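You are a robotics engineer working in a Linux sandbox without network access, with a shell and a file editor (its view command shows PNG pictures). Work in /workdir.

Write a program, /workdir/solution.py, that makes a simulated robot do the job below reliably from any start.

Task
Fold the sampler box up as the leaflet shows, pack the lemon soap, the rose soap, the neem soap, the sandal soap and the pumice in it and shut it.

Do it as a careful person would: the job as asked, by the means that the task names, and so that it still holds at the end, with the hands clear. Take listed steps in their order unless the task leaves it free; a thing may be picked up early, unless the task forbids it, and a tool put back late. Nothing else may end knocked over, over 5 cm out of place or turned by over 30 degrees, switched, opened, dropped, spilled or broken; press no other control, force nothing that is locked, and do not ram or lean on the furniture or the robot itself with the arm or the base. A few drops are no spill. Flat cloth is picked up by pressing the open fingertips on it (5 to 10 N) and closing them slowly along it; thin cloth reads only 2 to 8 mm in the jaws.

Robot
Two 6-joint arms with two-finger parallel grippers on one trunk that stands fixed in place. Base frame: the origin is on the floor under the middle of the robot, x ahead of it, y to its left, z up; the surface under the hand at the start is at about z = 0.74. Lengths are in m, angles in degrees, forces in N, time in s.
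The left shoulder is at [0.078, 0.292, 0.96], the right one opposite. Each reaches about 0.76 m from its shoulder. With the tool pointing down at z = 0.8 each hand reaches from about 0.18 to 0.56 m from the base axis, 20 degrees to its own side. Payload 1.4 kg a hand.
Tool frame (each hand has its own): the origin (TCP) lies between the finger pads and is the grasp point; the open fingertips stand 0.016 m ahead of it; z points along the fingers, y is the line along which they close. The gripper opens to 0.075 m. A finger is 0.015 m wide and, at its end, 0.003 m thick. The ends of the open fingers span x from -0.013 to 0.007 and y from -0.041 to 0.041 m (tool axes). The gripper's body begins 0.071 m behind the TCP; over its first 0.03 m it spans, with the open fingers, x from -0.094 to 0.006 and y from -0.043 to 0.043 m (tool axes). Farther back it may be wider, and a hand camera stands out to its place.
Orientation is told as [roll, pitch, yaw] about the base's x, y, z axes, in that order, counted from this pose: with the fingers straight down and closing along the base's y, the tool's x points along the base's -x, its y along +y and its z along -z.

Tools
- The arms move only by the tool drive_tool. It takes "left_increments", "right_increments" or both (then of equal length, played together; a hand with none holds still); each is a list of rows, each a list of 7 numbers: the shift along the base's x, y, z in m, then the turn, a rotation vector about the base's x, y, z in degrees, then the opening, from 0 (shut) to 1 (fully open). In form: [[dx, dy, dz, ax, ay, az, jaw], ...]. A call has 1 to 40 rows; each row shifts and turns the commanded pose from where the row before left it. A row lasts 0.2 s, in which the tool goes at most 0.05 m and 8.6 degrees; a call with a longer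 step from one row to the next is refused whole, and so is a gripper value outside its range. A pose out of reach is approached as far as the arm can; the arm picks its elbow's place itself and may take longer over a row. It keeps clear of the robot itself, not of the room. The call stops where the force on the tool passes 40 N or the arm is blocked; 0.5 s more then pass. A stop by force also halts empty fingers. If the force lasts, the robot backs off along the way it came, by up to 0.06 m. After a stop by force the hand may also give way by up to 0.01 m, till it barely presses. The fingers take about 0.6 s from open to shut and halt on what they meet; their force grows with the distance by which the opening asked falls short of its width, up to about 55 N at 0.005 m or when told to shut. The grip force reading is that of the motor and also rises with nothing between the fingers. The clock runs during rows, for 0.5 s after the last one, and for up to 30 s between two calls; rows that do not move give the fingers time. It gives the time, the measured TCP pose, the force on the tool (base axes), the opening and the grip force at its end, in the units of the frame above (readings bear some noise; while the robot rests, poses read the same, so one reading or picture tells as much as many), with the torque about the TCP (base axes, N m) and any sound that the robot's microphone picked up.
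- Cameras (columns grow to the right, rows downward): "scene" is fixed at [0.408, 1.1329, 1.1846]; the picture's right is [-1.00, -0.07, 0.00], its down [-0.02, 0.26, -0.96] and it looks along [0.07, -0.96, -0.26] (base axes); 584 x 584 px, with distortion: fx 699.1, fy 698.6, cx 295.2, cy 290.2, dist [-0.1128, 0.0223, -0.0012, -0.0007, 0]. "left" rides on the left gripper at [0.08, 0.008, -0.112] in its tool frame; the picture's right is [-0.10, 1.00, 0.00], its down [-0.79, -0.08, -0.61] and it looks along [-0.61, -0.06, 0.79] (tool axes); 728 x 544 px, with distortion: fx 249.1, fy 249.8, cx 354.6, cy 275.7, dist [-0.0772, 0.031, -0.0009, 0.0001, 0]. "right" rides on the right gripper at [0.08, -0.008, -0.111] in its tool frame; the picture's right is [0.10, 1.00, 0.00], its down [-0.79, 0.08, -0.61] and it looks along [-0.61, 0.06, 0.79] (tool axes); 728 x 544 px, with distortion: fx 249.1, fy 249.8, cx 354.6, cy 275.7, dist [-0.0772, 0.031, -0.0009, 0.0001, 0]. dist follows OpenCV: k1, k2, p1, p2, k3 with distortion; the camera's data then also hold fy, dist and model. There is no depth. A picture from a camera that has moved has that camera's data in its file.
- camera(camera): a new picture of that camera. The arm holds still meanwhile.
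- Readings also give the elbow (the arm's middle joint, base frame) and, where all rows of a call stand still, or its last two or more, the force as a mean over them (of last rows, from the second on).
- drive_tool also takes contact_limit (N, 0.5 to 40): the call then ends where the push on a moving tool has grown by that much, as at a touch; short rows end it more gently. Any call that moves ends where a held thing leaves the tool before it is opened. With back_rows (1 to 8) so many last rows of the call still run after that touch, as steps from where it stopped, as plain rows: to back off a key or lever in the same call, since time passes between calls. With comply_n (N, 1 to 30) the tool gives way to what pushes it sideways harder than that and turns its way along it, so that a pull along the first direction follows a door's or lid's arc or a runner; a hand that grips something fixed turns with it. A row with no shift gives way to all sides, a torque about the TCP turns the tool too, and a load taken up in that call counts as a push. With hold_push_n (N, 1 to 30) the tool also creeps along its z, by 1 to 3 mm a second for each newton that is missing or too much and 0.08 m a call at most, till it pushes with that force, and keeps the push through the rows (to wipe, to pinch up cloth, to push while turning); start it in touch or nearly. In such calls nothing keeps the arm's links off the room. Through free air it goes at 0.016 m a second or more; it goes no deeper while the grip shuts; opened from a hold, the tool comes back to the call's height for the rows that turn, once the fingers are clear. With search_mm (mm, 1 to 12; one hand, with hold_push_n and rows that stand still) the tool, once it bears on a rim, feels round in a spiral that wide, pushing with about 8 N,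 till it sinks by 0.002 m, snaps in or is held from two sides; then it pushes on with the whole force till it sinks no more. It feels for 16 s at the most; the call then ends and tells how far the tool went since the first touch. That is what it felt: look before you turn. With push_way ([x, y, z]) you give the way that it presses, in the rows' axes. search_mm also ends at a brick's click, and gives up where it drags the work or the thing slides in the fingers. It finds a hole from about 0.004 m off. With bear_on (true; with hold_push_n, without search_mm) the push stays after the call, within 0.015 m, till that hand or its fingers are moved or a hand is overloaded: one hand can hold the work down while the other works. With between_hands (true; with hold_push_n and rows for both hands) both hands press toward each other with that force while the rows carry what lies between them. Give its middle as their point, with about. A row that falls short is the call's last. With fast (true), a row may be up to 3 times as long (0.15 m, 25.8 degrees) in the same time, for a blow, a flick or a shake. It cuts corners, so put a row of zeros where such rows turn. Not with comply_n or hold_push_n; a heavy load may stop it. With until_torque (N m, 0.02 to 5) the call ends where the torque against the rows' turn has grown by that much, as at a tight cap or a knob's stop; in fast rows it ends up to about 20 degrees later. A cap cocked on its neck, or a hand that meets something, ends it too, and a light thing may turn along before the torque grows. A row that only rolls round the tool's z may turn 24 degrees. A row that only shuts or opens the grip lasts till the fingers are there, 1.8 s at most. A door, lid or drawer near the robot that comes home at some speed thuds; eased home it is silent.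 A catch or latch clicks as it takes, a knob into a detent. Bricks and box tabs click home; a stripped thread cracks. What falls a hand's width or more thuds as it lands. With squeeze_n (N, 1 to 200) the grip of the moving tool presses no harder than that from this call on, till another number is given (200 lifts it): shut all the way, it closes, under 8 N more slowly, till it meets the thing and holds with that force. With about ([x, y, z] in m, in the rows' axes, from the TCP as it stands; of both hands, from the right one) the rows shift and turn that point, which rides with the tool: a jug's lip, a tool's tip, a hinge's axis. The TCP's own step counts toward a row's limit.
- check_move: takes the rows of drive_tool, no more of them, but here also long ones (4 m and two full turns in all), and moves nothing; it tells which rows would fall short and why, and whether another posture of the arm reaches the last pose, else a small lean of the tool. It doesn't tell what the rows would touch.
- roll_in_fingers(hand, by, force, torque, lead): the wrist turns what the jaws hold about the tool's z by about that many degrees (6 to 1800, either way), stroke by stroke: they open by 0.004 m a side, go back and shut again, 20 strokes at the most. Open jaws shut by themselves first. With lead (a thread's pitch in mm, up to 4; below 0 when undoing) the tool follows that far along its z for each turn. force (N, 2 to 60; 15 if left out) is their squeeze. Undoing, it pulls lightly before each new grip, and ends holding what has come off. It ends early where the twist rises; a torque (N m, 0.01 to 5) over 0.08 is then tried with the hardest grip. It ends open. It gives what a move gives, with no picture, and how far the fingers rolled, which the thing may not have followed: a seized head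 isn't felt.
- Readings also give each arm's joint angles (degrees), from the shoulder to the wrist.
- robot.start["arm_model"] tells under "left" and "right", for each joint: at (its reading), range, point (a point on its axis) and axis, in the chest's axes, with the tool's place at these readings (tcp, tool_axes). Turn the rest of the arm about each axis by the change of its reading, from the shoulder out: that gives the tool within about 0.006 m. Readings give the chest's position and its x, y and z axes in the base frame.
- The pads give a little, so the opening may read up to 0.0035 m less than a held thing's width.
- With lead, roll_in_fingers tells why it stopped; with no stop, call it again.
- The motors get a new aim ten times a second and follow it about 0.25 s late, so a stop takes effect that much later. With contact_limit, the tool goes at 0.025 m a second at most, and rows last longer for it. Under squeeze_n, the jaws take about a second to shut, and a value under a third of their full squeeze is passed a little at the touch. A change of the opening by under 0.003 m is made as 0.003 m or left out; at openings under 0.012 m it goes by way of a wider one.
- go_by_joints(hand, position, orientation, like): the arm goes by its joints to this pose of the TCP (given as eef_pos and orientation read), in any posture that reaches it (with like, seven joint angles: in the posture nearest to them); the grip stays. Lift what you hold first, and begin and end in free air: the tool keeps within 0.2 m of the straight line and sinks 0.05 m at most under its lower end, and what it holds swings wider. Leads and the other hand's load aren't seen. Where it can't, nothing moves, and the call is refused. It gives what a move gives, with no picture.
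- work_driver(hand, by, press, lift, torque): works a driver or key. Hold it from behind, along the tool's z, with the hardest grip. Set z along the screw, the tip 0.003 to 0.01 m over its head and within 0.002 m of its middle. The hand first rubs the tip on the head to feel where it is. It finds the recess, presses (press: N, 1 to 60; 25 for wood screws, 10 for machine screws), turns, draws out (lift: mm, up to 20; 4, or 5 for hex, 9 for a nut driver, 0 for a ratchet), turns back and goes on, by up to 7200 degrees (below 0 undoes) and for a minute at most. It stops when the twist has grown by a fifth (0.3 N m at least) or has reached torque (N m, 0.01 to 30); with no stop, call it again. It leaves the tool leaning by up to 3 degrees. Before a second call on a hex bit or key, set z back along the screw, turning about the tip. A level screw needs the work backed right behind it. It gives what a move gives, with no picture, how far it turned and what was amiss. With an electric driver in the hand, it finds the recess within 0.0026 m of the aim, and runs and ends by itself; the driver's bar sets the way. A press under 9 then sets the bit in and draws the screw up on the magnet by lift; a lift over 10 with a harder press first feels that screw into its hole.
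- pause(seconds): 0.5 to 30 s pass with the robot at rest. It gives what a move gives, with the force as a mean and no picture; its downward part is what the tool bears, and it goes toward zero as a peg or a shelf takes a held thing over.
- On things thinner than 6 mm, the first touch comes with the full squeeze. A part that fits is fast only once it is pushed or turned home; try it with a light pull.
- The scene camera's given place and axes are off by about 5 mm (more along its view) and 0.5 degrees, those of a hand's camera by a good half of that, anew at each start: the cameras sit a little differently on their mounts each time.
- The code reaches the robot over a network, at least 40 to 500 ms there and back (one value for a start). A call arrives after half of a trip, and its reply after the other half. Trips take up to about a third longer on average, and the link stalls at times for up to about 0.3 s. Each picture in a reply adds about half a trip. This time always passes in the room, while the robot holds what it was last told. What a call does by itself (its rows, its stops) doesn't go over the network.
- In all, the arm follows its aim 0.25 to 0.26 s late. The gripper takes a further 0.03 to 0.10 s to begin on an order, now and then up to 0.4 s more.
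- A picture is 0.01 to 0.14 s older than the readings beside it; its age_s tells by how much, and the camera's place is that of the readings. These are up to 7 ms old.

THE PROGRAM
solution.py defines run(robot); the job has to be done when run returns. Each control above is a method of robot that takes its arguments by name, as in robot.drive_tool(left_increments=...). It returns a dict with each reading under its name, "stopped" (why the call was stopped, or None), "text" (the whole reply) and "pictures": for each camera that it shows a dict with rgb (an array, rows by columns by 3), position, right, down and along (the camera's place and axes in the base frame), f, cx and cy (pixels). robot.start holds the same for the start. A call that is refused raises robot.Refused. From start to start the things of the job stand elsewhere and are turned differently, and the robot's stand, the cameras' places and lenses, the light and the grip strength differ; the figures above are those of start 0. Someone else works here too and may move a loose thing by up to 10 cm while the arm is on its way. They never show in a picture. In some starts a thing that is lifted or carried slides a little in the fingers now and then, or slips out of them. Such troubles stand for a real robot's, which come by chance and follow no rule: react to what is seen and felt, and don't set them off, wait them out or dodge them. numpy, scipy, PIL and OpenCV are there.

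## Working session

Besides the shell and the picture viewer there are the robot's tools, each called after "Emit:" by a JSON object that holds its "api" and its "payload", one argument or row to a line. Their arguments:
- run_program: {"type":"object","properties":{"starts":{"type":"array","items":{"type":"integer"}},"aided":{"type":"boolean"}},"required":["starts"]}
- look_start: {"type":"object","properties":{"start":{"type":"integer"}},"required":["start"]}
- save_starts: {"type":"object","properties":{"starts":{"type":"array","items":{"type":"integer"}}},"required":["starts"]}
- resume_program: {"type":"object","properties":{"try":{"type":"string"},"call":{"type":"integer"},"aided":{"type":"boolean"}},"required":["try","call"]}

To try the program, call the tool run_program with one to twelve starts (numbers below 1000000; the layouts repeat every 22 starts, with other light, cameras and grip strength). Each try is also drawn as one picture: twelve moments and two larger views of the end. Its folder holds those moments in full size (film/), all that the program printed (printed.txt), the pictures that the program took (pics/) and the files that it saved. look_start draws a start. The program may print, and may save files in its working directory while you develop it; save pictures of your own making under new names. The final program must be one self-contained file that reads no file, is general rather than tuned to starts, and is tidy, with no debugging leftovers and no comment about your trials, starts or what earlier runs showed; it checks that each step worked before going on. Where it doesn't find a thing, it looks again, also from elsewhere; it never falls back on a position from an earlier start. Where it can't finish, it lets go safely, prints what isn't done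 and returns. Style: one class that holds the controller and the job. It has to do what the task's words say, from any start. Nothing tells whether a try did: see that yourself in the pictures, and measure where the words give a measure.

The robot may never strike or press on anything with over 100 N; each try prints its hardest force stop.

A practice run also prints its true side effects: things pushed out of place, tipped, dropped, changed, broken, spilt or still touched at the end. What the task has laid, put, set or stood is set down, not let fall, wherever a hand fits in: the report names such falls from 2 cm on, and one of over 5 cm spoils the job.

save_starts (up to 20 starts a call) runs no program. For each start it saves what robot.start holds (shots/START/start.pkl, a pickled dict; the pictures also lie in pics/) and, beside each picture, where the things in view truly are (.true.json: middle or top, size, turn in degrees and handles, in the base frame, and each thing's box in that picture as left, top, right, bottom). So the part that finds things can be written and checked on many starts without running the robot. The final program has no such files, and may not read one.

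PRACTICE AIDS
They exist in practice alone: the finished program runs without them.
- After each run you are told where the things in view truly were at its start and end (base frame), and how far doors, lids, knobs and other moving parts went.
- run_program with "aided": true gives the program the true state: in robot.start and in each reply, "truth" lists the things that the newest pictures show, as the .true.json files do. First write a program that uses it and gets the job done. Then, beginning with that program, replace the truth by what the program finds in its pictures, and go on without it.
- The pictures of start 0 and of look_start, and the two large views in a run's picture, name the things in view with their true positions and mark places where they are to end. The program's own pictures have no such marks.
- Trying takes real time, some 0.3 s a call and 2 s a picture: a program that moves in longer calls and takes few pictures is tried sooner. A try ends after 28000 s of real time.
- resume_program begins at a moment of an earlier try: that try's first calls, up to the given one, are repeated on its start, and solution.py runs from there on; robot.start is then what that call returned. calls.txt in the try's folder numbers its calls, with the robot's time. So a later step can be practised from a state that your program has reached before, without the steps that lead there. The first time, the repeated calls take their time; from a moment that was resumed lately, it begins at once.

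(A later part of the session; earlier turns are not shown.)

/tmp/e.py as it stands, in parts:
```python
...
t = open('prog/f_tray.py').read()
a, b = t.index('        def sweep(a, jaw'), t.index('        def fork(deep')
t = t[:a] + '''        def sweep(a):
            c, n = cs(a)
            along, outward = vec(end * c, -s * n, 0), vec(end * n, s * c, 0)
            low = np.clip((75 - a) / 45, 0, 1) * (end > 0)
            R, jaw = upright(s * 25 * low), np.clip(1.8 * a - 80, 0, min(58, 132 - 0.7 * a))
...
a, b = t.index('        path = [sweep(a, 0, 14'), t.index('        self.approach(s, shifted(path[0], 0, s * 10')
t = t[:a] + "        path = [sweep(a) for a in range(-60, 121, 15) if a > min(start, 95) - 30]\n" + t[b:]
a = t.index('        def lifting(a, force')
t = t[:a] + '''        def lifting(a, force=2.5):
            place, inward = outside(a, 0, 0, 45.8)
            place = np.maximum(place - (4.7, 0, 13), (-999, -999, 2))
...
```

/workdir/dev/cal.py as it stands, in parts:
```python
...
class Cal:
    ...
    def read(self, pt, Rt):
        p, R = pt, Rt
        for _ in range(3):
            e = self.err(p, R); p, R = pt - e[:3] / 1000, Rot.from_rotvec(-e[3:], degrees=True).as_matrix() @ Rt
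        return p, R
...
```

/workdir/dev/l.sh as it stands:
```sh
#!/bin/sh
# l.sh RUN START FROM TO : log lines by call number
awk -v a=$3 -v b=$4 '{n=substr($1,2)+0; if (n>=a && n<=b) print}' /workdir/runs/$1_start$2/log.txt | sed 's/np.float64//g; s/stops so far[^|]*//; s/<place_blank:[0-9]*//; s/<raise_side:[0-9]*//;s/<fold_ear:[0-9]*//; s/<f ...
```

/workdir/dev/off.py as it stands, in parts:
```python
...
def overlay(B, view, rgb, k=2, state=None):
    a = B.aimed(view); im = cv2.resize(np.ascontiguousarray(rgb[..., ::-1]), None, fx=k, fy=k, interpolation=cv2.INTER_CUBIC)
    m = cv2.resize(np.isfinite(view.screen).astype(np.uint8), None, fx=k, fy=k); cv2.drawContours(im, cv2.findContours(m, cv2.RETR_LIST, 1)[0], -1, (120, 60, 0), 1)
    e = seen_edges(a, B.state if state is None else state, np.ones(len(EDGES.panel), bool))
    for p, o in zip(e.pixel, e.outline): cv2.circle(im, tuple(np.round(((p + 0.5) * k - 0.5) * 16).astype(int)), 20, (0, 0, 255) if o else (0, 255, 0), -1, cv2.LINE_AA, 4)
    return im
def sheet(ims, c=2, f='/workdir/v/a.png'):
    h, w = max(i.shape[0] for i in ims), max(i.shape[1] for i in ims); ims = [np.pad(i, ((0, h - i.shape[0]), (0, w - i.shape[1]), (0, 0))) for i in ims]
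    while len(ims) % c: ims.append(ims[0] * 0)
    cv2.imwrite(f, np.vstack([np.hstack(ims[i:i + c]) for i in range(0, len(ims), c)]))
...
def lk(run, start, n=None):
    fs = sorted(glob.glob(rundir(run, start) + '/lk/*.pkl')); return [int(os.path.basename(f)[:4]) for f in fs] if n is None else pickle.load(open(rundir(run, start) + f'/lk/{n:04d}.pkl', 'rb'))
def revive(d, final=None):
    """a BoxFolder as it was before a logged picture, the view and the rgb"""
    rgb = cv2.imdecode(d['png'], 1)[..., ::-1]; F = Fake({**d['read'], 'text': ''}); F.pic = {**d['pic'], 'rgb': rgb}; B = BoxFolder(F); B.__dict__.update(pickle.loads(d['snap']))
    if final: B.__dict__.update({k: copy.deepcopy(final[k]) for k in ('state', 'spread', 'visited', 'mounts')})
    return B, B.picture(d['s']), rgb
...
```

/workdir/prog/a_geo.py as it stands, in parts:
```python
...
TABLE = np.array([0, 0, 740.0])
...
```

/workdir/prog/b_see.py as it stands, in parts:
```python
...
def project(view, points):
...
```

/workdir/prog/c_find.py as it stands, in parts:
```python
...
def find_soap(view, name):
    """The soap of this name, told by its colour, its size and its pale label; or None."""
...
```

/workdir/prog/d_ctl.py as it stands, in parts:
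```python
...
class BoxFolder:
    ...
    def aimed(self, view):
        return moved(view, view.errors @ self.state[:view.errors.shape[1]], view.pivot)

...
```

```bash
cd /workdir && cat > /tmp/m7.py <<'E'
exec(open('/workdir/dev/off.py').read())
ims=[]
for n in (49,57,64,70):
    d=lk(92,11,n); B,v,rgb=revive(d); a=B.aimed(v); t=np.array(d['ts']['sandal soap']['centre'])*1000-TABLE
    px=project(a,t[None])[0][0].astype(int); x0,y0=np.clip(px-70,0,[588,404]); ims.append(cv2.resize(np.ascontiguousarray(rgb[y0:y0+140,x0:x0+140,::-1]),None,fx=2,fy=2))
    real=fit_soap
    def fit_soap(*a,real=real):
        r=real(*a); print('  ',n,a[3],a[4],r.place,'%.2f %.2f'%(r.match,r.blur),r.whole,r.likely); return r
    print(n,t,px,find_soap(a,'sandal soap')); fit_soap=real
sheet(ims,4); print(d['ts']['sandal soap'])
E
python3 /tmp/m7.py; sed -n 60,95p prog/c_find.py
```

```text
   49 [52. 34. 18.] True [ 302.3 -334.5    9. ] 0.85 0.76 True True
49 [ 296. -342.    9.] [342 212] namespace(place=array([ 302.3, -334.5,    9. ]), yaw=np.float64(-4.275920598968071), size=array([52., 34., 18.]), match=np.float64(0.8493917027933833), blur=np.float64(0.7581930679733351), whole=np.True_, likely=np.True_)
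57 [ 289. -350.    9.] [272 323] None
   64 [52. 34. 18.] True [ 584.2 -573.9    9. ] 0.65 1.66 True False
   64 [52. 34. 18.] True [ 295.3 -341.6    9. ] 0.62 1.10 True False
   64 [52. 34. 18.] False [ 295.3 -342.     9. ] 0.36 1.10 True False
   64 [52. 18. 34.] False [ 293.4 -329.7   17. ] 0.39 1.08 True False
64 [ 289. -350.    9.] [243 120] None
70 [ 289. -350.    9.] [-517 -647] None
{'name': 'sandal soap', 'centre': [0.289, -0.35, 0.749], 'size': [0.052, 0.034, 0.018], 'yaw': -167.0, 'tilt': 0, 'foot_top_z': [0.74, 0.758]}
    return cv2.distanceTransform((~mask).astype(np.uint8), cv2.DIST_L2, 5) * CELL


def lookup(table, points):
    return table[tuple(np.moveaxis(cells(points), -1, 0))]


# Each soap's hue, how far that may stray, and its least and its usual saturation.
SOAPS = {'lemon soap': (22, 9, 0.1, 0.33), 'rose soap': (-46, 11, 0.04, 0.15), 'neem soap': (88, 22, 0.05, 0.2),
         'sandal soap': (-8, 6, 0.13, 0.35), 'pumice': (-127, 22, 0.04, 0.16)}
SOAP_SIZE = vec(52, 34, 18)
LABEL = np.array([[0.43 * cs(a)[0], 0.41 * cs(a)[1], 0.5] for a in range(0, 360, 20)])
BLOCK = cuboid(*[(-0.5, 0.5)] * 3)


def soap_corners(soap):
    return soap.place + (BLOCK * soap.size) @ Rz(soap.yaw).T


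def colour_map(view, name):
    """How much each pixel has a soap's colour."""
    hue, stray, least, usual = SOAPS[name]
    saturation = np.hypot(view.warm, 1.155 * view.leafy)
    least = least * np.where(cv2.blur(view.grey, (3, 3)) < 55, 1.35, 1)
    off = np.abs(wrap(np.degrees(np.arctan2(1.155 * view.leafy, view.warm)) - hue))
    strong = np.clip((saturation - least) / (0.28 * usual), 0, 1) * (saturation < 1.9 * usual)
    return np.clip((stray - off) / 3 + 1, 0, 1) * strong


def fit_soap(view, colour, place, size, labelled):
    """The block of this size, near this place, whose picture best overlaps the colour."""
    (x, y), depth = [a[0] for a in project(view, place[None])]
    half = int(60 * view.focal[0] / depth) + 4
    corner = np.maximum(0, [int(x) - half, int(y) - half])
    window = np.s_[corner[1]:int(y) + half, corner[0]:int(x) + half]
    seen = view.screen[window] > depth
```

View /workdir/v/a.png

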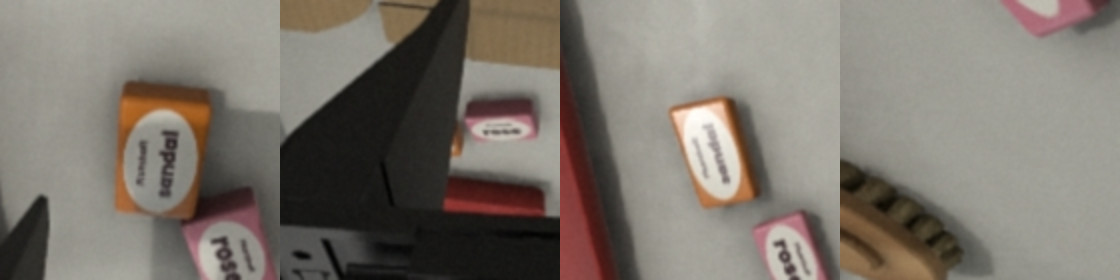

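```bash
cd /workdir && W=230 X='park\|inspect:4' dev/l.sh 092 0 207 258 | sed 's/<lock_front:[0-9]*//; s/sl[0-9]* fl.*br[0-9]*//' 
```

```text
#207 inspect:5<crease_front:10 LOOK right ok 264/300 s1 0.2s [402,6,0 e-4,-1,-0.3] F22 
#207 ===== lock the front wall [402,6,0 e-4,-1,-0.3] F22 
#209 approach:2<grip_side:4 l@-121,287,133 w34.0 F1,-0,0 [402,6,0] F22  
#210 approach:2<grip_side:4 l@10,82,83 w34.0 F0,-0,0 [402,6,0] F22  
#211 approach:4<grip_side:4 LOOK left ok 199/233 s3 0.1s [402,6,0 e-4,-1,-0.2] F22 
#212 grip_side:5 l@10,83,24 w34.0 F-2,0,1 [402,6,0] F22  
#213 pinch:1<grip_side:6 l@10,83,23 w2.1 F-1,0,-0 [403,7,0] F22  
#214 grip_side:10 l@11,83,23 w2.1 F-2,0,-1 [403,7,0] F22  
#215 lock_front:8 l@12,84,20 w2.1 F-3,1,14 [403,7,0] F22  
#216 approach:2<roll_front:29 r@-127,-281,133 w0.0 F-0,-1,-0 [404,7,0] F22  
#217 approach:2<roll_front:29 r@-173,-39,111 w0.0 F0,-0,0 [404,7,0] F22  
#218 approach:4<roll_front:29 LOOK right ok 175/197 s6 0.1s [404,7,0 e-6,-1,-0.3] F22 
#219 roll_front:32 r@-170,-40,17 w0.0 F-1,-1,2 [404,7,0] F18  
#220 roll_front:33 r@-68,-40,91 w0.0 F-2,-1,-2 [404,7,1] F84 T7 I6 sl90 fl89 bl87 sr89 fr89 
#221 roll_front:36 r@-48,-37,37 w44.9 F-1,0,4 [406,6,2] F90 T92 I11 sl90 fl90 bl87 sr90 fr90 
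#222 roll_front:37 r@-49,-37,30 w31.2 F0,-0,1 [405,6,1] F88 T98 I38  
#223 lock_front:11 r@-49,-35,22 w30.9 F0,-1,1 [405,6,1] F89 T97 I47  !stopped in row 3 (right hand): the held thing left the tool; the commanded pose is now the measured one
#223 TROUBLE RuntimeError('stopped in row 3 (right hand): the held thing left the tool; the commanded pose is now the measured one')
#224 unpinch:3<let_go:10 l@25,80,75 w25.1 F-4,2,-0 [405,6,1] F89 T97 I47  
#225 unpinch:3<let_go:10 r@-55,-57,70 w43.3 F-2,-1,-1 [388,-13,3 t9] F84 T85 I35  
#228 inspect:5 LOOK left ok 212/257 s18 0.2s [395,-16,4 e-4,-1,-0.8] F50(55?) T56(45?) I24(35?) 
#231 inspect:5 LOOK right ok 254/272 s7 0.3s [395,-16,4 e-5,-0,-0.9] F50(47) T56(45?) I24(35?) 
#234 inspect:5 LOOK left ok 185/230 s3 0.2s [395,-16,4 e-4,-0,-0.8] F50 T56(45?) I24(35?) 
#237 inspect:5 LOOK right ok 216/235 s1 0.3s [395,-16,4 e-4,-0,-0.8] F50 T56(45?) I24(35?) 
#237 ===== lock the front wall [395,-16,4 e-4,-0,-0.8] F50 T56(45?) I24(35?) 
#239 approach:2<grip_side:4 l@-95,289,131 w34.2 F0,-1,-0 [395,-16,4] F50 T56 I24 sl90 fl87 bl87 sr90 fr89 
#240 approach:2<grip_side:4 l@13,80,84 w34.2 F-1,0,-1 [395,-16,4] F50 T56 I24  
#241 approach:4<grip_side:4 LOOK left ok 179/220 s1 0.7s [395,-16,4 e-4,-0,-0.9] F50 T56(45?) I24(35?) 
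#242 grip_side:5 l@12,82,23 w34.2 F-2,1,-0 [395,-16,4] F50 T56 I24  
#243 pinch:1<grip_side:6 l@11,81,22 w2.1 F-0,1,1 [395,-17,4] F50 T56 I24  
#244 grip_side:10 l@12,80,22 w2.1 F-0,1,0 [403,3,0] F50 T56 I24  
#245 lock_front:8 l@13,80,20 w2.1 F5,-2,14 [404,4,1] F50 T56 I24  
#246 approach:2<roll_front:29 r@-126,-300,134 w0.0 F-0,-1,-1 [404,4,1] F50 T56 I24  
#247 approach:2<roll_front:29 r@-114,-37,112 w0.0 F-0,-1,0 [404,4,1] F50 T56 I24  
#248 approach:4<roll_front:29 LOOK right ok 195/205 s2 0.1s [404,4,1 e-3,-0,-0.9] F50 T56(45?) I24(35?) 
#249 roll_front:32 r@-111,-36,77 w0.0 F-0,-1,1 [403,4,1] F50 T56 I24 sl90 fl87 bl87 sr90 fr89 
#250 roll_front:33 r@-42,-38,84 w0.0 F-1,-1,-0 [403,4,1] F50 T56 I24 sl90 fl87 bl87 sr90 fr89 
#251 roll_front:36 r@-58,-42,32 w44.4 F-1,-0,1 [403,4,1] F19 T46 I20 sl90 fl87 bl87 sr90 fr89 
#252 roll_front:37 r@-53,-37,29 w31.4 F-2,-0,-1 [403,4,1] F30 T46 I20  
#253 lock_front:11 r@-56,-37,13 w31.4 F0,0,0 [403,4,1] F30 T46 I20  
#254 lock_front:14 r@-60,-37,13 w13.4 F2,1,-1 [403,4,1] F30 T46 I20 sl90 fl87 bl87 sr90 fr89 
#255 lock_front:14 r@-62,-38,12 w2.4 F0,0,-1 [404,4,1] F30 T46 I20 sl90 fl87 bl87 sr90 fr91 
#256 lock_front:14 r@-62,-38,13 w2.2 F-2,-1,1 [404,4,1] F30 T46 I20 sl90 fl87 bl87 sr90 fr91 
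#256 TROUBLE RuntimeError('the inner wall has not come down')
#257 unpinch:3<let_go:10 l@24,81,71 w25.1 F-3,1,-1 [404,4,1] F30 T46 I20  
#258 unpinch:3<let_go:10 r@-67,-61,62 w25.1 F1,0,-0 [405,4,1] F30 T46 I20 sl90 fl87 bl87 sr90 fr89 
```

```bash
cd /workdir && W=200 X='park\|inspect:4' dev/l.sh 092 21 285 336
```

```text
#285 inspect:5<lock_front:36 LOOK left ok 296/299 s4 0.1s [416,-32,-2 e+5,-2,+0.7]
#285 ===== fold the lid [416,-32,-2 e+5,-2,+0.7]
#287 approach:2<grip_side:4 r@-131,-293,131 w34.1 F0,0,0 [416,-32,-2] 
#288 approach:2<grip_side:4 r@-3,-81,85 w34.1 F-1,-2,-0 [416,-32,-2] 
#289 approach:4<grip_side:4 LOOK right ok 222/236 s4 0.1s [416,-32,-2 e+5,-2,+0.7]
#290 grip_side:5<take_lid:5 r@-3,-80,22 w34.1 F3,1,-1 [416,-32,-2] 
#291 pinch:1<grip_side:6 r@-3,-81,21 w2.2 F-0,1,-0 [416,-31,-2] 
#292 grip_side:10<take_lid:5 r@-3,-82,21 w2.2 F3,0,-0 [390,-35,-1] 
#293 take_lid:6 r@-42,-83,58 w2.2 F2,1,-1 [361,-35,0 t44] 
#294 approach:2<take_lid:14 l@-109,282,137 w60.1 F-1,-0,-0 [361,-35,0 t44] 
#295 approach:2<take_lid:14 l@104,146,155 w60.1 F-1,1,1 [361,-35,0 t44] 
#296 approach:4<take_lid:14 LOOK left ok 255/262 s6 0.1s [361,-35,0 t44 e+6,-3,-0.1]
#297 take_lid:15 l@110,60,151 w60.1 F-4,1,0 [361,-35,0 t44] 
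#298 take_lid:20 l@91,60,168 w25.1 F3,-0,-0 [361,-34,0 t44] B5 L4 
#299 pinch:1<take_lid:21 l@75,60,178 w2.2 F3,0,-0 [361,-34,0 t44] L8 
#300 take_lid:22 l@30,60,190 w2.2 F3,-1,-0 [359,-34,1 t44] L10 
#301 unpinch:3<take_lid:23 r@-59,-77,105 w32.2 F1,0,-1 [360,-34,0 t46] B37 L10 
#302 take_lid:24 r@-24,-200,148 w45.0 F1,0,0 [359,-34,0 t46] B37 L10 
#303 take_lid:25 l@60,59,102 w2.2 F1,0,1 [342,-37,0 t9] B41 L40 
#304 take_lid:26 l@35,59,94 w2.2 F1,-0,0 [341,-36,-1 t9] B36 L76 
#305 take_lid:27 [341,-36,-1 t9] B36 L76 
#306 take_lid:28 l@85,60,95 w2.2 F-1,1,-0 [359,-35,0 t9] B25 L56 
#307 approach:2<fold_wing:4 r@87,-150,105 w45.0 F0,1,0 [359,-35,0 t9] B25 L56 
#308 approach:4<fold_wing:4 LOOK right LOST 97/175 s20 0.5s [359,-35,0 t9 e+25,-3,-0.1] B25(59) L56(30)
#308 TROUBLE RuntimeError('the box is not to be seen')
#309 unpinch:3<let_go:10 l@84,106,126 w25.1 F1,0,-1 [335,-31,12 t1] B22 L46 
#310 unpinch:3<let_go:10 r@85,-193,137 w57.0 F-0,1,-1 [335,-31,12 t1] B22 L46 
#313 inspect:5 LOOK right LOST 190/301 s99 0.3s [336,-32,12 e+48,-6,-12.1] B17(59) L39(30)
#316 inspect:5 LOOK left ok 211/261 s9 0.7s [336,-32,12 e+3,-2,-0.6] B17(61) L39(32)
#316 ===== fold the lid [336,-32,12 e+3,-2,-0.6] B17(61) L39(32)
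#318 approach:2<grip_side:4 r@-114,-277,131 w34.1 F-0,-1,-0 [336,-32,12] 
#319 approach:2<grip_side:4 r@-4,-80,84 w34.1 F-0,-1,0 [336,-32,12] B17 
#320 approach:4<grip_side:4 LOOK right ok 194/260 s5 0.2s [336,-32,12 e+3,-2,-0.3] B17(61) L39~(32)
#321 grip_side:5<take_lid:5 r@-4,-79,23 w34.1 F-2,0,1 [336,-32,12] B17 
#322 pinch:1<grip_side:6 r@-4,-80,23 w2.2 F2,1,2 [337,-30,11] B17 
#323 grip_side:10<take_lid:5 r@-5,-81,22 w2.2 F-1,-0,0 [388,-33,0] B17 
#324 take_lid:6 r@-4,-81,22 w2.2 F-2,-1,2 [389,-33,0] B17 
#325 approach:2<take_lid:14 l@-110,282,137 w60.1 F0,0,1 [389,-33,0] B17 
#326 approach:2<take_lid:14 l@93,145,95 w60.1 F-2,1,0 [389,-33,0] B17 
#327 approach:4<take_lid:14 LOOK left ok 239/249 s5 0.3s [389,-33,0 e+2,-2,-0.5] B17 L39~
#328 take_lid:15 l@148,60,52 w60.1 F-4,1,1 [390,-33,-1] L22 
#329 take_lid:20 l@128,60,68 w25.1 F2,-1,-0 [390,-33,-1] L30 
#330 pinch:1<take_lid:21 l@135,61,62 w0.0 F-4,0,1 [390,-33,-1] L30 
#330 TROUBLE RuntimeError('the fingers missed the card')
#331 unpinch:3<let_go:10 l@144,109,88 w12.1 F4,-0,-1 [390,-33,-1] B12 
#332 unpinch:3<let_go:10 r@12,-79,71 w25.1 F-1,-0,-1 [389,-33,-1] L30 
#335 inspect:5 LOOK right ok 215/263 s58 1.2s [389,-33,-1 e+4,-1,-0.2] B12~(16) L30~(26) P0~(-4)
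#336 END [389,-33,-1 e+4,-1,-0.2] B12~(16) L30~(26) P0~(-4)
```

```bash
cd /workdir && for r in "092 14" "090 11" "090 3" "090 2" "090 14"; do set -- $r; grep -E 'take_lid:(6|15|20|22|25|26|28) |pinch:1<take_lid|MAP' runs/$1_start$2/log.txt | sed 's/np.float64//g; s/<fold_lid:[0-9]*//; s/ t[0-9]* / /' | head -9 | cut -c1-110; echo; done; grep MAP runs/092_start21/log.txt
```

```text
#27 MAP near 254 left 189 y -95.0 [(360.6160170166727), 398, 378] ['neem soap'] 5
#297 pinch:1<take_lid:21 l@75,58,184 w2.2 F4,-1,-1 [358,-94,1 t44] L9 

#27 MAP near 167 left 261 y -55.0 [358, 384, 376] ['lemon soap', 'rose soap', 'sandal soap', 'pumice'] 5
#359 pinch:1<take_lid:21 l@77,57,175 w2.1 F2,0,0 [351,-61,0 t43] B14 L8 

#27 MAP near 258 left 238 y -55.0 [(365.3764214871057), 398, 378] [] 5
#289 pinch:1<take_lid:21 l@70,55,180 w2.1 F3,1,-0 [350,-53,2 t44] L9 
#376 pinch:1<take_lid:21 r@98,-48,228 w2.1 F-0,-1,0 [366,-45,0 t25] L13 P58 wr101 

#27 MAP near 163 left 254 y -75.0 [358, 384, 368] ['rose soap', 'sandal soap', 'pumice'] 5
#343 pinch:1<take_lid:21 l@75,57,183 w2.1 F2,-0,1 [345,-80,1 t44] L7 

#27 MAP near 254 left 189 y -95.0 [(360.7088179831869), 398, 378] ['neem soap'] 5
#282 pinch:1<take_lid:21 l@75,58,180 w2.2 F3,-0,-0 [358,-95,0 t44] L8 

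#27 t36 MAP near 316 left 197 y -35.0 [385, np.float64(418.13399464479403), np.float64(392.13399464479403)] ['lemon soap', 'neem soap', 'pumice'] 5
```

```bash
cd /workdir && for r in "092 14" "090 11" "090 3" "090 2"; do set -- $r; n=$(grep -m1 'pinch:1<take_lid' runs/$1_start$2/log.txt | cut -d' ' -f1 | tr -d '#'); W=100 dev/l.sh $1 $2 $((n+1)) $((n+7)) | grep -v 'unpinch\|take_lid:24\|take_lid:27'; echo; done; ls runs/092_start21/film | head -14; cat > /tmp/m8.py <<'E'
exec(open('/workdir/dev/off.py').read())
import sys
run,st=int(sys.argv[1]),int(sys.argv[2]); ims=[]
for n in map(int,sys.argv[3:]):
    d=lk(run,st,n); B,v,rgb=revive(d); ims.append(overlay(B,v,rgb,1))
sheet(ims,2)
E
python3 /tmp/m8.py 92 21 308 313
```

```text
#298 take_lid:22 l@29,59,195 w2.2 F4,-1,1 [357,-93,2 t44] L12 
#301 take_lid:25 l@63,57,105 w2.2 F-0,-1,1 [367,-97,1 t1] B77 L13 
#302 take_lid:26 l@37,57,97 w2.2 F0,-1,2 [367,-96,0 t1] B76 L45 
#304 take_lid:28 l@88,59,99 w2.2 F-2,1,0 [374,-94,1 t1] B56 L33 

#360 take_lid:22 l@31,57,187 w2.1 F4,-1,-0 [351,-60,0 t43] B40 L10 
#363 take_lid:25 l@63,56,101 w2.1 F0,-0,1 [356,-64,-2 t2] B76 L13 
#364 take_lid:26 l@35,55,92 w2.1 F1,-1,1 [359,-64,-2 t1] B87 L34 
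#366 take_lid:28 l@86,56,94 w2.1 F-3,1,0 [367,-64,-2 t1] B64 L26 

#290 take_lid:22 l@25,56,191 w2.1 F2,-1,0 [350,-52,2 t44] L10 
#293 take_lid:25 l@62,54,103 w2.1 F-1,1,1 [360,-57,1 t1] B77 L13 
#294 take_lid:26 l@34,54,96 w2.1 F2,-1,0 [367,-56,0 t1] B89 L32 
#296 take_lid:28 l@85,55,97 w2.1 F-2,-0,1 [373,-56,1 t1] B67 L23 

#344 take_lid:22 l@31,57,195 w2.1 F2,-3,2 [345,-79,1 t44] L12 
#347 take_lid:25 l@64,55,106 w2.1 F-1,1,2 [349,-82,0 t1] B74 L14 
#348 take_lid:26 l@36,55,97 w2.1 F1,-1,0 [348,-81,-1 t1] B72 L49 
#350 take_lid:28 l@86,56,98 w2.1 F-1,-0,0 [356,-80,0] B53 L36 

00_0s.png
01_26s.png
02_42s.png
03_81s.png
04_116s.png
05_147s.png
06_219s.png
07_274s.png
08_389s.png
09_540s.png
10_602s.png
11_706s.png
```

View /workdir/v/a.png

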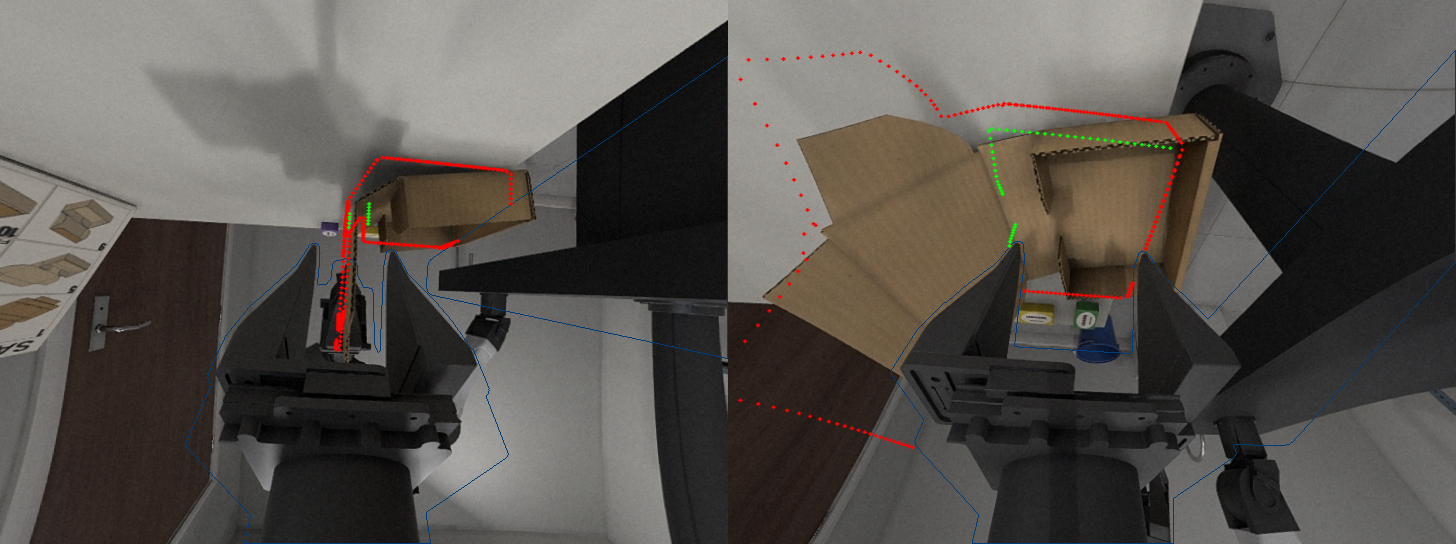

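```bash
cd /workdir && cat dev/dry.py && timeout 550 python3 /tmp/m3.py $(seq 0 21) 2>&1 | sed 's/np.float64//g' | cut -c1-170
```

```text
"""offline rehearsal of the real program: reach and clearances. usage: dry.py x0 y0 [heading]"""
exec(open('/workdir/dev/off.py').read())
def reading(P, J):
    r = {'text': '', 'stopped': None}
    for s in SIDES:
        r[HAND[s] + '_eef_pos'] = (P[s][0] + TABLE) / 1000; r[HAND[s] + '_orientation'] = Rotation.from_matrix(P[s][1] @ DOWN).as_euler('xyz', degrees=True); r[HAND[s] + '_gripper_width'] = max(J[s], 3) / 1000
    return r
class DryRobot:
    def __init__(r):
        r.P = {s: (vec(300, s * 200, 220), DOWN) for s in SIDES}; r.J = {s: 75 for s in SIDES}; r.start = reading(r.P, r.J); r.stats = {}; r.t = 0; r.low = []
    def pause(r, seconds): r.t += seconds; return reading(r.P, r.J)
    def drive_tool(r, left_increments=None, right_increments=None, **k):
        rows = {s: v for s, v in ((1, left_increments), (-1, right_increments)) if v}; f = sys._getframe(1); names = []
        while f: names.append((f.f_code.co_name, f.f_lineno, ','.join(str(f.f_locals[k]) for k in ('s', 'end') if k in f.f_locals and f.f_code.co_name in OPS))); f = f.f_back
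        free = any(n == 'travel' for n, *_ in names); op = next((a for a in names if a[0] in OPS), ('?', 0, '')); S = r.stats.setdefault(op[0] + (f' {op[2]} {op[1] - OPS.get(op[0], 0)}' if FINE else ''), {})
        def worst(key, v, tag=''):
            if v < S.get(key, (1e9,))[0]: S[key] = (v, f"{op[1] - OPS.get(op[0], 0)}{'t' * free}{tag}")
        for i in range(len(next(iter(rows.values())))):
            r.t += 0.2
            for s in rows: w = np.array(rows[s][i]); r.P[s] = (r.P[s][0] + w[:3] * 1000, turn(w[3:6]) @ r.P[s][1]); r.J[s] = w[6] * 75
            A = {}
            for s in SIDES:
                q, m = inverse(s, *r.P[s]); A[s] = arm_solids(s, q, *r.P[s], r.J[s])
                if s in rows:
                    worst('reach', m, HAND[s][0] + 'J%d' % (1 + np.minimum(q - JOINT_LOW, JOINT_HIGH - q).argmin())); worst('beam', clearance(A[s], [BEAM], 60), HAND[s][0]); p = np.vstack(A[s][10:]); worst('low', p[:, 2].min(), HAND[s][0])
                    p = np.vstack(A[s]); r.low += list(p[p[:, 2] < 45])
                    if free: worst('box', clearance(A[s], box_solids(r.B.state), 30), HAND[s][0])
            g = clearance(A[1], A[-1], 70); worst('arms', g, pair(A[1], A[-1]) if g < min(60, S.get('arms', (60,))[0]) else '')
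        r.t += 0.6; return reading(r.P, r.J)
OPS = {n: getattr(BoxFolder, n).__code__.co_firstlineno for n in 'raise_side fold_ear crease_front roll_front lock_front take_lid fold_wing hand_over fold_flap shut_lid inspect'.split()}
_wl = within_limits
def within_limits(s, goal, point):
    g = _wl(s, goal, point); f = sys._getframe(1); names = []
    while f: names.append((f.f_code.co_name, f.f_lineno)); f = f.f_back
    op = next((a for a in names if a[0] in OPS), None)
    if op and not any(n in ('travel', 'unpinch', 'rise', 'unhold') for n, _ in names):
        t = -np.linalg.norm(turn_of(g.R @ goal.R.T)); S = LAST[0].stats.setdefault(op[0] + (f' {s} {op[1] - OPS[op[0]]}' if FINE else ''), {})
        if t < S.get('tilt', (0,))[0]: S['tilt'] = (t, f'{op[1] - OPS[op[0]]}{HAND[s][0]}')
    return g
LAST = [None]
class Dry(BoxFolder):
    def look(self, s): self.spread = np.minimum(self.spread, 1); return True
    def folded(self, fold, least): return self.angle(fold) > least
    def pushing(self, s, goal, force, point=PAD): return super().pushing(s, goal, force if PUSH else None, point)
    def width(self, s): return 8.5 if sys._getframe(1).f_code.co_name in ('lock_front', 'fold_wing') else super().width(s)
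    def place_blank(self): pass
    def stage_x(self, stage, y): return self.state[0]
    def pinch(self, s, way): self.move({s: [way._replace(jaw=0)]})
    def move(self, paths, **k):
        self.last = {**getattr(self, 'last', {}), **{s: p[-1] for s, p in paths.items()}}; super().move(paths, **k)
    def tip(self, s, point=PAD): w = self.last[s]; return w.place + w.axes @ (point - w.point)
FINE = os.environ.get('FINE'); PUSH = os.environ.get('PUSH', '0') == '1'
PARTS = ['f'] * 10 + ['body', 'motor', 'boom', 'cam', 'J5', 'link', 'fore']
def pair(A, B): g, a, b = min((gap(x, y), a, b) for x, a in zip(A, PARTS) for y, b in zip(B, PARTS)); return f':{a}/{b}'
def rehearse(x, y, h=0, far=None, only=None):
    R = LAST[0] = DryRobot(); B = R.B = Dry(R); B.state[[0, 1, 5]] = x, y, h; B.reframe(); B.near_edge = float(os.environ.get('EDGE', 200)); B.work_y = y; B.far = far or (1 if y < 0 else -1)
    def go(f, *a):
        try: f(*a)
        except RuntimeError as e: R.stats.setdefault(f.__name__, {})['ERR'] = (0, str(e))
    def put(**k):
        for n, v in k.items(): B.state[5 + AB.index(n)] = v
    if only in (None, 'tray'):
        for s in SIDES: go(B.raise_side, s)
        for s in SIDES:
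            for e in SIDES: go(B.fold_ear, s, e)
    put(sl=90, sr=90, fl=90, fr=90, bl=90, br=90)
    if only in (None, 'front'): go(B.crease_front); go(B.lock_front)
    put(F=90, T=80, I=99)
    if only in (None, 'lid'): go(B.fold_lid)
    put(B=38, L=20, P=56, wl=101, wr=101)
    if only in (None, 'shut'): go(B.shut_lid)
    return R
def report(R):
    for op, S in R.stats.items():
        t = '  '.join(f'{k} {v:.0f}@{w}' for k, (v, w) in S.items() if v < dict(tilt=-1, reach=0, beam=30, low=40, arms=45, box=10, ERR=1)[k])
        if t: print(f'  {op:18s}', t)
if __name__ == '__main__':
    for a in sys.argv[1:]:
        t0 = time.time(); a = a.split(','); R = rehearse(*map(float, a[:3]), only=a[3] if len(a) > 3 else None); print(a, 'robot %.0f s, cpu %.0f s' % (R.t, time.time() - t0)); report(R)
0 near 260 left 357 y -15.0 [367, 398, 378] cost 6  san e9 s-1 p5 | left over [] | hard [] 1s
1 near 214 left 299 y -25.0 [358, 398, 378] cost 3  | left over [] | hard [] 1s
2 near 164 left 255 y -35.0 [358, 388, 378] cost 40  lem e9 s1 p5 ros e9 s-1 p5 san e9 s-1 p5 pum e9 s1 p5 | left over [] | hard ['nee'] 2s
3 near 260 left 238 y -55.0 [367, 398, 378] cost 0  | left over [] | hard ['san'] 1s
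4 near 263 left 398 y 55.0 [370, 398, 376] cost 3  | left over [] | hard [] 1s
5 near 163 left 303 y -35.0 [358, 384, 378] cost 56  | left over [] | hard [] 1s
6 near 160 left 238 y -75.0 [358, 398, 378] cost 5  | left over [] | hard [] 1s
7 near 216 left 259 y -55.0 [358, 398, 378] cost 0  | left over [] | hard [] 1s
8 near 258 left 348 y 35.0 [365, 398, 378] cost 0  | left over [] | hard [] 1s
9 near 215 left 344 y 35.0 [358, 398, 378] cost 0  san e9 s-1 p5 | left over [] | hard [] 1s
10 near 211 left 351 y 25.0 [358, 398, 378] cost 3  | left over [] | hard [] 1s
11 near 173 left 262 y -45.0 [358, 384, 378] cost 56  lem e9 s1 p5 ros e9 s-1 p5 san e-3 s-1 p5 pum e9 s1 p5 | left over [] | hard [] 2s
12 near 262 left 306 y -45.0 [369, 398, 378] cost 0  | left over [] | hard [] 1s
13 near 209 left 394 y 45.0 [358, 398, 378] cost 0  | left over [] | hard [] 1s
14 near 256 left 189 y -95.0 [363, 398, 378] cost 32  nee e9 s1 p32 | left over [] | hard ['lem'] 1s
15 near 163 left 239 y -95.0 [358, 398, 378] cost 25  san e9 s-1 p5 | left over [] | hard ['nee'] 1s
16 near 217 left 202 y -95.0 [358, 398, 378] cost 25  lem e9 s1 p14 pum e9 s1 p5 | left over [] | hard [] 2s
17 near 260 left 351 y 45.0 [367, 398, 378] cost 0  | left over [] | hard [] 1s
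18 near 175 left 254 y -75.0 [358, 398, 378] cost 5  | left over [] | hard ['san'] 1s
19 near 215 left 395 y 35.0 [358, 398, 378] cost 0  | left over [] | hard [] 1s
20 near 165 left 245 y -85.0 [352, 384, 368] cost 62  | left over [] | hard [] 1s
21 near 316 left 198 y -35.0 [385, 418, 392] cost 6  lem e9 s1 p5 nee e9 s1 p14 pum e5 s1 p40 | left over [] | hard [] 2s
```

```bash
cd /workdir && python3 dev/dry.py 420,-35,0,lid 400,-35,0,shut 420,-35,0,shut 378,-35,0,lid 2>&1 | cut -c1-150; cat prog/b_see.py | sed -n 1,249p
```

```text
['420', '-35', '0', 'lid'] robot 127 s, cpu 1 s
  take_lid           box 0@24tr  tilt -11@15l
  fold_wing          arms 31@9:J5/body
  fold_flap          low 31@19l  tilt -12@19l
['400', '-35', '0', 'shut'] robot 53 s, cpu 1 s
  shut_lid           arms 21@53:f/f  tilt -2@53r
['420', '-35', '0', 'shut'] robot 53 s, cpu 0 s
  shut_lid           arms 19@53:f/f  tilt -6@53r
  inspect            arms 39@3t:f/f
['378', '-35', '0', 'lid'] robot 126 s, cpu 1 s
  take_lid           box 0@24tr
  fold_wing          arms 31@9:J5/body
  fold_flap          tilt -1@19l
# ---------------------------------------------------------------- pictures

def make_view(picture):
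    """A picture with its camera, white-balanced, and maps of card colour and of thin dark lines."""
    rgb = cv2.GaussianBlur(np.asarray(picture['rgb'], np.float32), (0, 0), 0.6)
    some = rgb[::4, ::4].reshape(-1, 3)
    some = some[(some.mean(1) > 35) & (some.max(1) < 245)]
    some /= some.mean(1, keepdims=True)
    tint = some[:, 0] - some[:, 2]
    rgb /= np.median(some[np.abs(tint - np.sort(tint)[len(tint) // 4]) < 0.12], 0)
    red, green, blue = cv2.split(rgb)
    total = red + green + blue + 20
    warm, leafy = (red - blue) / total, (green - (red + blue) / 2) / total
    card = np.clip(warm / 0.125, 0, 1) * np.clip((0.33 - warm) / 0.05, 0, 1)
    card *= np.clip((0.06 - np.abs(leafy - 0.008)) / 0.025, 0, 1)
    light = np.log(total)
    dark = cv2.morphologyEx(light, cv2.MORPH_BLACKHAT, np.ones((9, 9))) * (cv2.blur(card, (7, 7)) > 0.6)
    return SimpleNamespace(
        eye=np.array(picture['position']) * 1000 - TABLE,
        axes=np.array([picture['right'], picture['down'], picture['along']], float).T,
        focal=vec(picture['f'], picture.get('fy', picture['f'])), centre=vec(picture['cx'], picture['cy']),
        lens=np.array(picture.get('dist', np.zeros(5)), float), grey=total / 3, warm=warm, leafy=leafy,
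        card=card, dark=dark, screen=np.full(total.shape, np.inf, np.float32))


def moved(view, shift, pivot):
    """The view with its camera shifted and turned about a pivot."""
    R = turn(shift[3:])
    return SimpleNamespace(**{**vars(view), 'eye': pivot + shift[:3] + R @ (view.eye - pivot), 'axes': R @ view.axes})


def project(view, points):
    seen = (points - view.eye) @ view.axes
    x, y = (seen[:, :2] / np.maximum(seen[:, 2:], 5)).T
    k1, k2, p1, p2, k3 = view.lens
    r2 = np.minimum(x * x + y * y, 6)
    radial = 1 + r2 * (k1 + r2 * (k2 + r2 * k3))
    bent = np.c_[x * radial + 2 * p1 * x * y + p2 * (r2 + 2 * x * x), y * radial + 2 * p2 * x * y + p1 * (r2 + 2 * y * y)]
    return np.clip(bent * view.focal + view.centre, -9999, 9999), seen[:, 2]


def rays(view, pixels):
    flat = ((np.array(pixels, float) - view.centre) / view.focal).reshape(-1, 1, 2)
    flat = cv2.undistortPointsIter(flat, np.eye(3), view.lens, None, None, (3, 30, 1e-9))[:, 0]
    return np.c_[flat, np.ones(len(flat))] @ view.axes.T


def on_plane(view, pixels, z):
    d = rays(view, pixels)
    return view.eye + d * ((z - view.eye[2]) / np.minimum(d[:, 2:], -1e-3))


def sample(image, pixels, outside=0.0):
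    pixels = np.asarray(pixels, np.float32)
    flat = pixels.reshape(len(pixels), -1, 2)
    return cv2.remap(image, flat, None, cv2.INTER_LINEAR, borderValue=outside).reshape(pixels.shape[:-1])


def screen_off(view, solids, margin):
    """Notes from what depth on the solids hide the picture."""
    for solid in solids:
        pixels, depth = project(view, solid)
        if depth.max() > 20:
            near = max(depth.min(), 20)
            patch = np.zeros(view.screen.shape, np.uint8)
            hull = cv2.convexHull(pixels.astype(np.int32))
            cv2.fillConvexPoly(patch, hull, 1)
            cv2.polylines(patch, [hull], True, 1, int(2 * min(margin * view.focal[0] / max(depth.mean(), 20), 30)) + 3)
            np.minimum(view.screen, near, out=view.screen, where=patch > 0)


def in_sight(view, pixels, depth):
    height, width = view.screen.shape
    x, y = np.moveaxis(np.round(pixels).astype(int), -1, 0)
    inside = (x > 3) & (y > 3) & (x < width - 4) & (y < height - 4) & (depth > 30)
    return inside & (view.screen[np.clip(y, 0, height - 1), np.clip(x, 0, width - 1)] > depth + 3)


def seen_edges(view, state, picked):
    """Those of the picked edge samples that show: on the box's outline, or as a cut edge in front of more card."""
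    frames = panel_frames(state)
    index = np.flatnonzero(picked)
    R = frames[0][EDGES.panel[index]]
    point, along, out = [np.einsum('nij,nj->ni', R, a[index]) for a in (EDGES.point, EDGES.along, EDGES.out)]
    point += frames[1][EDGES.panel[index]]
    ray = unit(point - view.eye)
    across = unit(np.cross(ray, along))
    across *= np.sign((across * out).sum(1, keepdims=True) + 1e-9)
    pixel, depth = project(view, point)
    tangent, step = project(view, point + along)[0] - pixel, project(view, point + across)[0] - pixel
    normal = unit(step - unit(tangent) * (step * unit(tangent)).sum(1, keepdims=True))
    scale = np.maximum((step * normal).sum(1), 1e-3)
    rim = 1.5 * np.where(EDGES.cut[index], np.abs((across * R[:, :, 2]).sum(1)), 1)
    probes = [point + across * (rim + off / scale)[:, None] for off in (1.2, 4)] + [point + 0.3 * out]
    near, far, own = first_hit(frames, view.eye, np.vstack(probes)).reshape(3, -1)
    outline = np.isinf(near) & np.isinf(far)
    facing = EDGES.cut[index] & ((out * ray).sum(1) * scale < -0.5) & (own > 1 - 2 / np.maximum(depth, 5))
    pixel += normal * (rim * scale * outline)[:, None]
    keep = (outline | facing) & in_sight(view, pixel, depth)
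    found = dict(index=index, point=point, across=across, pixel=pixel, tangent=tangent, normal=normal, scale=scale,
                 outline=outline, worth=np.minimum(1, np.linalg.norm(tangent, axis=1) * 1.5))
    return SimpleNamespace(frames=frames, **{name: a[keep] for name, a in found.items()})


def edge_response(view, edges, reach):
    """How much the picture looks like each edge, pixel by pixel across it."""
    offsets = np.arange(-reach - 2, reach + 3)
    line = edges.pixel[:, None] + offsets[:, None] * edges.normal[:, None]
    card = np.mean([sample(view.card, line + k * edges.tangent[:, None], np.nan) for k in (-1, 1)], 0)
    dark = np.mean([sample(view.dark, line + k * edges.tangent[:, None]) for k in (-4, -2, 0, 2, 4)], 0)
    step = np.nan_to_num(card[:, :-4] + card[:, 1:-3] - card[:, 3:-1] - card[:, 4:]) / 1.6
    ridge = (dark[:, 1:-3] + 2 * dark[:, 2:-2] + dark[:, 3:-1]) / 4
    return np.where(edges.outline[:, None], step, np.tanh(ridge / 0.4))


def edge_score(view, state, picked):
    edges = seen_edges(view, state, picked)
    if not len(edges.index):
        return 0.0
    return edges.worth @ (np.clip(edge_response(view, edges, 1).max(1), 0, 0.8) - 0.33)


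def edge_gradients(edges, state, pivot):
    """How each edge moves across the picture with the box's pose, its folds and the camera's pose."""
    axes, origins = edges.frames
    moment = np.cross(edges.point, edges.across)

    def turning(about, through):
        return np.radians(moment @ about.T + edges.across @ np.cross(through, about).T)

    creases = origins + np.einsum('nij,nj->ni', axes, [p.crease for p in PANELS])
    hinges = np.einsum('nij,nj->ni', axes, [p.axis for p in PANELS])
    folds = turning(hinges, creases) * CARRIED[EDGES.panel[edges.index]]
    return np.c_[edges.across, turning(Rz(state[5]).T, state[:3]), folds[:, 1:],
                 -edges.across, -turning(np.eye(3), pivot)]


def settle(view, pivot, guess, prior, spread, picked, ranges):
    """Fits box and camera to the picked edges. Gives the fit, its information and how many edges matched."""
    stiffness = np.linalg.inv(spread)
    information, hits, shown = stiffness, np.zeros(len(PANELS)), np.zeros(len(PANELS))
    for reach in ranges:
        aimed = moved(view, guess[20:], pivot)
        edges = seen_edges(aimed, guess, picked)
        if len(edges.index) < 5:
            break
        response = edge_response(aimed, edges, reach + 1)
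        offsets, rows = np.arange(-reach, reach + 1), np.arange(len(response))
        best = (response[:, 1:-1] * np.exp(-0.3 * (offsets / reach) ** 2)).argmax(1)
        before, peak, after = [response[rows, best + k] for k in range(3)]
        shift = offsets[best] + np.clip((after - before) / np.maximum(4 * peak - 2 * before - 2 * after, 1e-3), -1, 1)
        found = (peak > 0.35) & in_sight(aimed, edges.pixel + shift[:, None] * edges.normal,
                                         project(aimed, edges.point)[1])
        J = edge_gradients(edges, guess, pivot)
        noise = np.hypot(np.where(edges.outline, 0.5, 1.0) / edges.scale, 0.3)
        weight = found * edges.worth / (noise ** 2 * np.maximum(1, EDGES.length[edges.index] / 15))
        change = np.zeros(26)
        for loose in (1, 0.6, 0.35, 0.25):
            miss = shift - J @ change * edges.scale
            trust = weight / (1 + (miss / max(1.2, reach * loose)) ** 2) ** 2
            information = stiffness + J.T @ (J * trust[:, None])
            change = np.linalg.solve(information, J.T @ (trust * shift / edges.scale) + stiffness @ (prior - guess))
        guess = guess + change
        owner = EDGES.panel[edges.index]
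        hits = np.bincount(owner, edges.worth * (found & (np.abs(miss) < 1.5)), len(PANELS))
        shown = np.bincount(owner, edges.worth * (edges.outline | found), len(PANELS))
    return guess, information, hits, shown


def track(view, pivot, prior, spread, earlier):
    """Finds the box near where it is expected; earlier views help with the folds. prior: box state, camera shift."""
    sigma = np.r_[0, np.sqrt(np.diag(spread))[6:20]]
    doubtful = sigma > 4.01
    known = ~CARRIED[:, doubtful].any(1)[EDGES.panel]
    edges = seen_edges(moved(view, prior[20:], pivot), prior, known)
    reach = 4
    if len(edges.index):
        J = edge_gradients(edges, prior, pivot) * edges.scale[:, None]
        reach = int(np.clip(2.5 * np.sqrt(np.median(((J @ spread) * J).sum(1))) + 3, 5, 36))
    ranges = [r for r in (36, 26, 18, 12, 8, 5) if r < reach]
    guess = settle(view, pivot, prior, prior, spread, known, [reach] + ranges + [3])[0]
    aimed = moved(view, guess[20:], pivot)
    for k in np.flatnonzero(doubtful):
        if doubtful[:k][CARRIED[k, :k]].any():
            continue
        doubtful[k] = False
        picked = (CARRIED[:, k] & ~CARRIED[:, doubtful].any(1))[EDGES.panel]
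        angles = prior[5 + k] + np.arange(-3 * sigma[k], 3 * sigma[k], 2.0)
        angles = angles[(angles > -60) & (angles < 130)]
        scores = np.array([sum(edge_score(one, np.r_[guess[:5 + k], a, guess[6 + k:]], picked)
                               for one in [aimed] + earlier) for a in angles])
        scores -= 0.25 * ((angles - prior[5 + k]) / sigma[k]) ** 2
        best = angles[scores.argmax()]
        if scores.max() > 1.5 + 1.25 * scores[np.abs(angles - best) > 13].max(initial=0):
            guess[5 + k] = best
        else:
            doubtful[k] = True
    return settle(view, pivot, guess, prior, spread, ~CARRIED[:, doubtful].any(1)[EDGES.panel], (4, 3, 2))


def lid_by_silhouette(view, state):
    """The angles of back wall and lid at which the box best covers the card in a picture; and how sure their sum is."""
    step = 2 if view.focal[0] > 500 else 4
    card = ((2 * view.card - 1) * (view.screen > np.linalg.norm(view.eye - state[:3]) + 60))[::step, ::step]
    angles, covered = np.array([(back, lid) for back in range(0, 96, 5) for lid in range(0, 101, 4)]), []
    for pair in angles:
        shape = np.zeros(card.shape, np.uint8)
        solids = box_solids(np.r_[state[:9], pair, state[11:20]])
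        for solid, mark in [(solid, 1) for solid in solids] + [(solids[FOLDS.index('lid')], 2)]:
            cv2.fillConvexPoly(shape, cv2.convexHull((project(view, solid)[0] / step + 0.5).astype(np.int32)), mark)
        covered.append(card[shape > 0].sum() + np.minimum(card[shape > 1], 0).sum())
    weight = np.exp((np.array(covered) - max(covered)) / (0.01 * abs(max(covered)) + 3))
    mean = np.average(angles, 0, weight)
    return *mean, math.sqrt(np.average((angles - mean).sum(1) ** 2, 0, weight))


def table_grid(step):
    xs, ys = np.arange(0, 900, step), np.arange(-600, 600, step)
    return np.stack(np.broadcast_arrays(xs[:, None], ys, 0), 2).astype(float)


def from_above(view, image, grid):
    """A map of the picture laid on the table, and where it can be seen."""
    pixels, depth = project(view, grid.reshape(-1, 3))
    pixels, depth = pixels.reshape(*grid.shape[:2], 2), depth.reshape(grid.shape[:2])
    return sample(image, pixels), in_sight(view, pixels, depth)


def search_box(view, state, headings, step=4):
    """Looks for the box's outline all over the table. Gives the state that fits best, and how well."""
    grid = table_grid(step)
    card, seen = from_above(view, view.card, grid)
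    card = np.pad((2 * card - 1) * seen, 50).astype(np.float32)
    best = (0, state)
    for heading in headings:
        turned = np.r_[state[:2], 0, 0, 0, heading, state[6:20]]
        shape = np.zeros((160, 160), np.uint8)
        for solid in box_solids(turned):
            drop = np.minimum(view.eye[2] / np.maximum(view.eye[2] - solid[:, 2:], 1), 4)
            shadow = view.eye[:2] + (solid - view.eye)[:, :2] * drop - state[:2]
            cv2.fillConvexPoly(shape, cv2.convexHull(np.round(shadow[:, ::-1] / step + 80).astype(np.int32)), 1)
        pattern = 2 * shape.astype(np.float32) - cv2.dilate(shape, np.ones((15, 15)))
        pattern *= 1 - 0.7 * cv2.erode(shape, np.ones((13, 13)))
        _, score, _, (j, i) = cv2.minMaxLoc(cv2.matchTemplate(card, pattern, cv2.TM_CCORR) / np.abs(pattern).sum())
        if score > best[0]:
            best = (score, np.r_[grid[0, 0, :2] + vec(i + 30, j + 30) * step, turned[2:]])
    return best[1], best[0]
```

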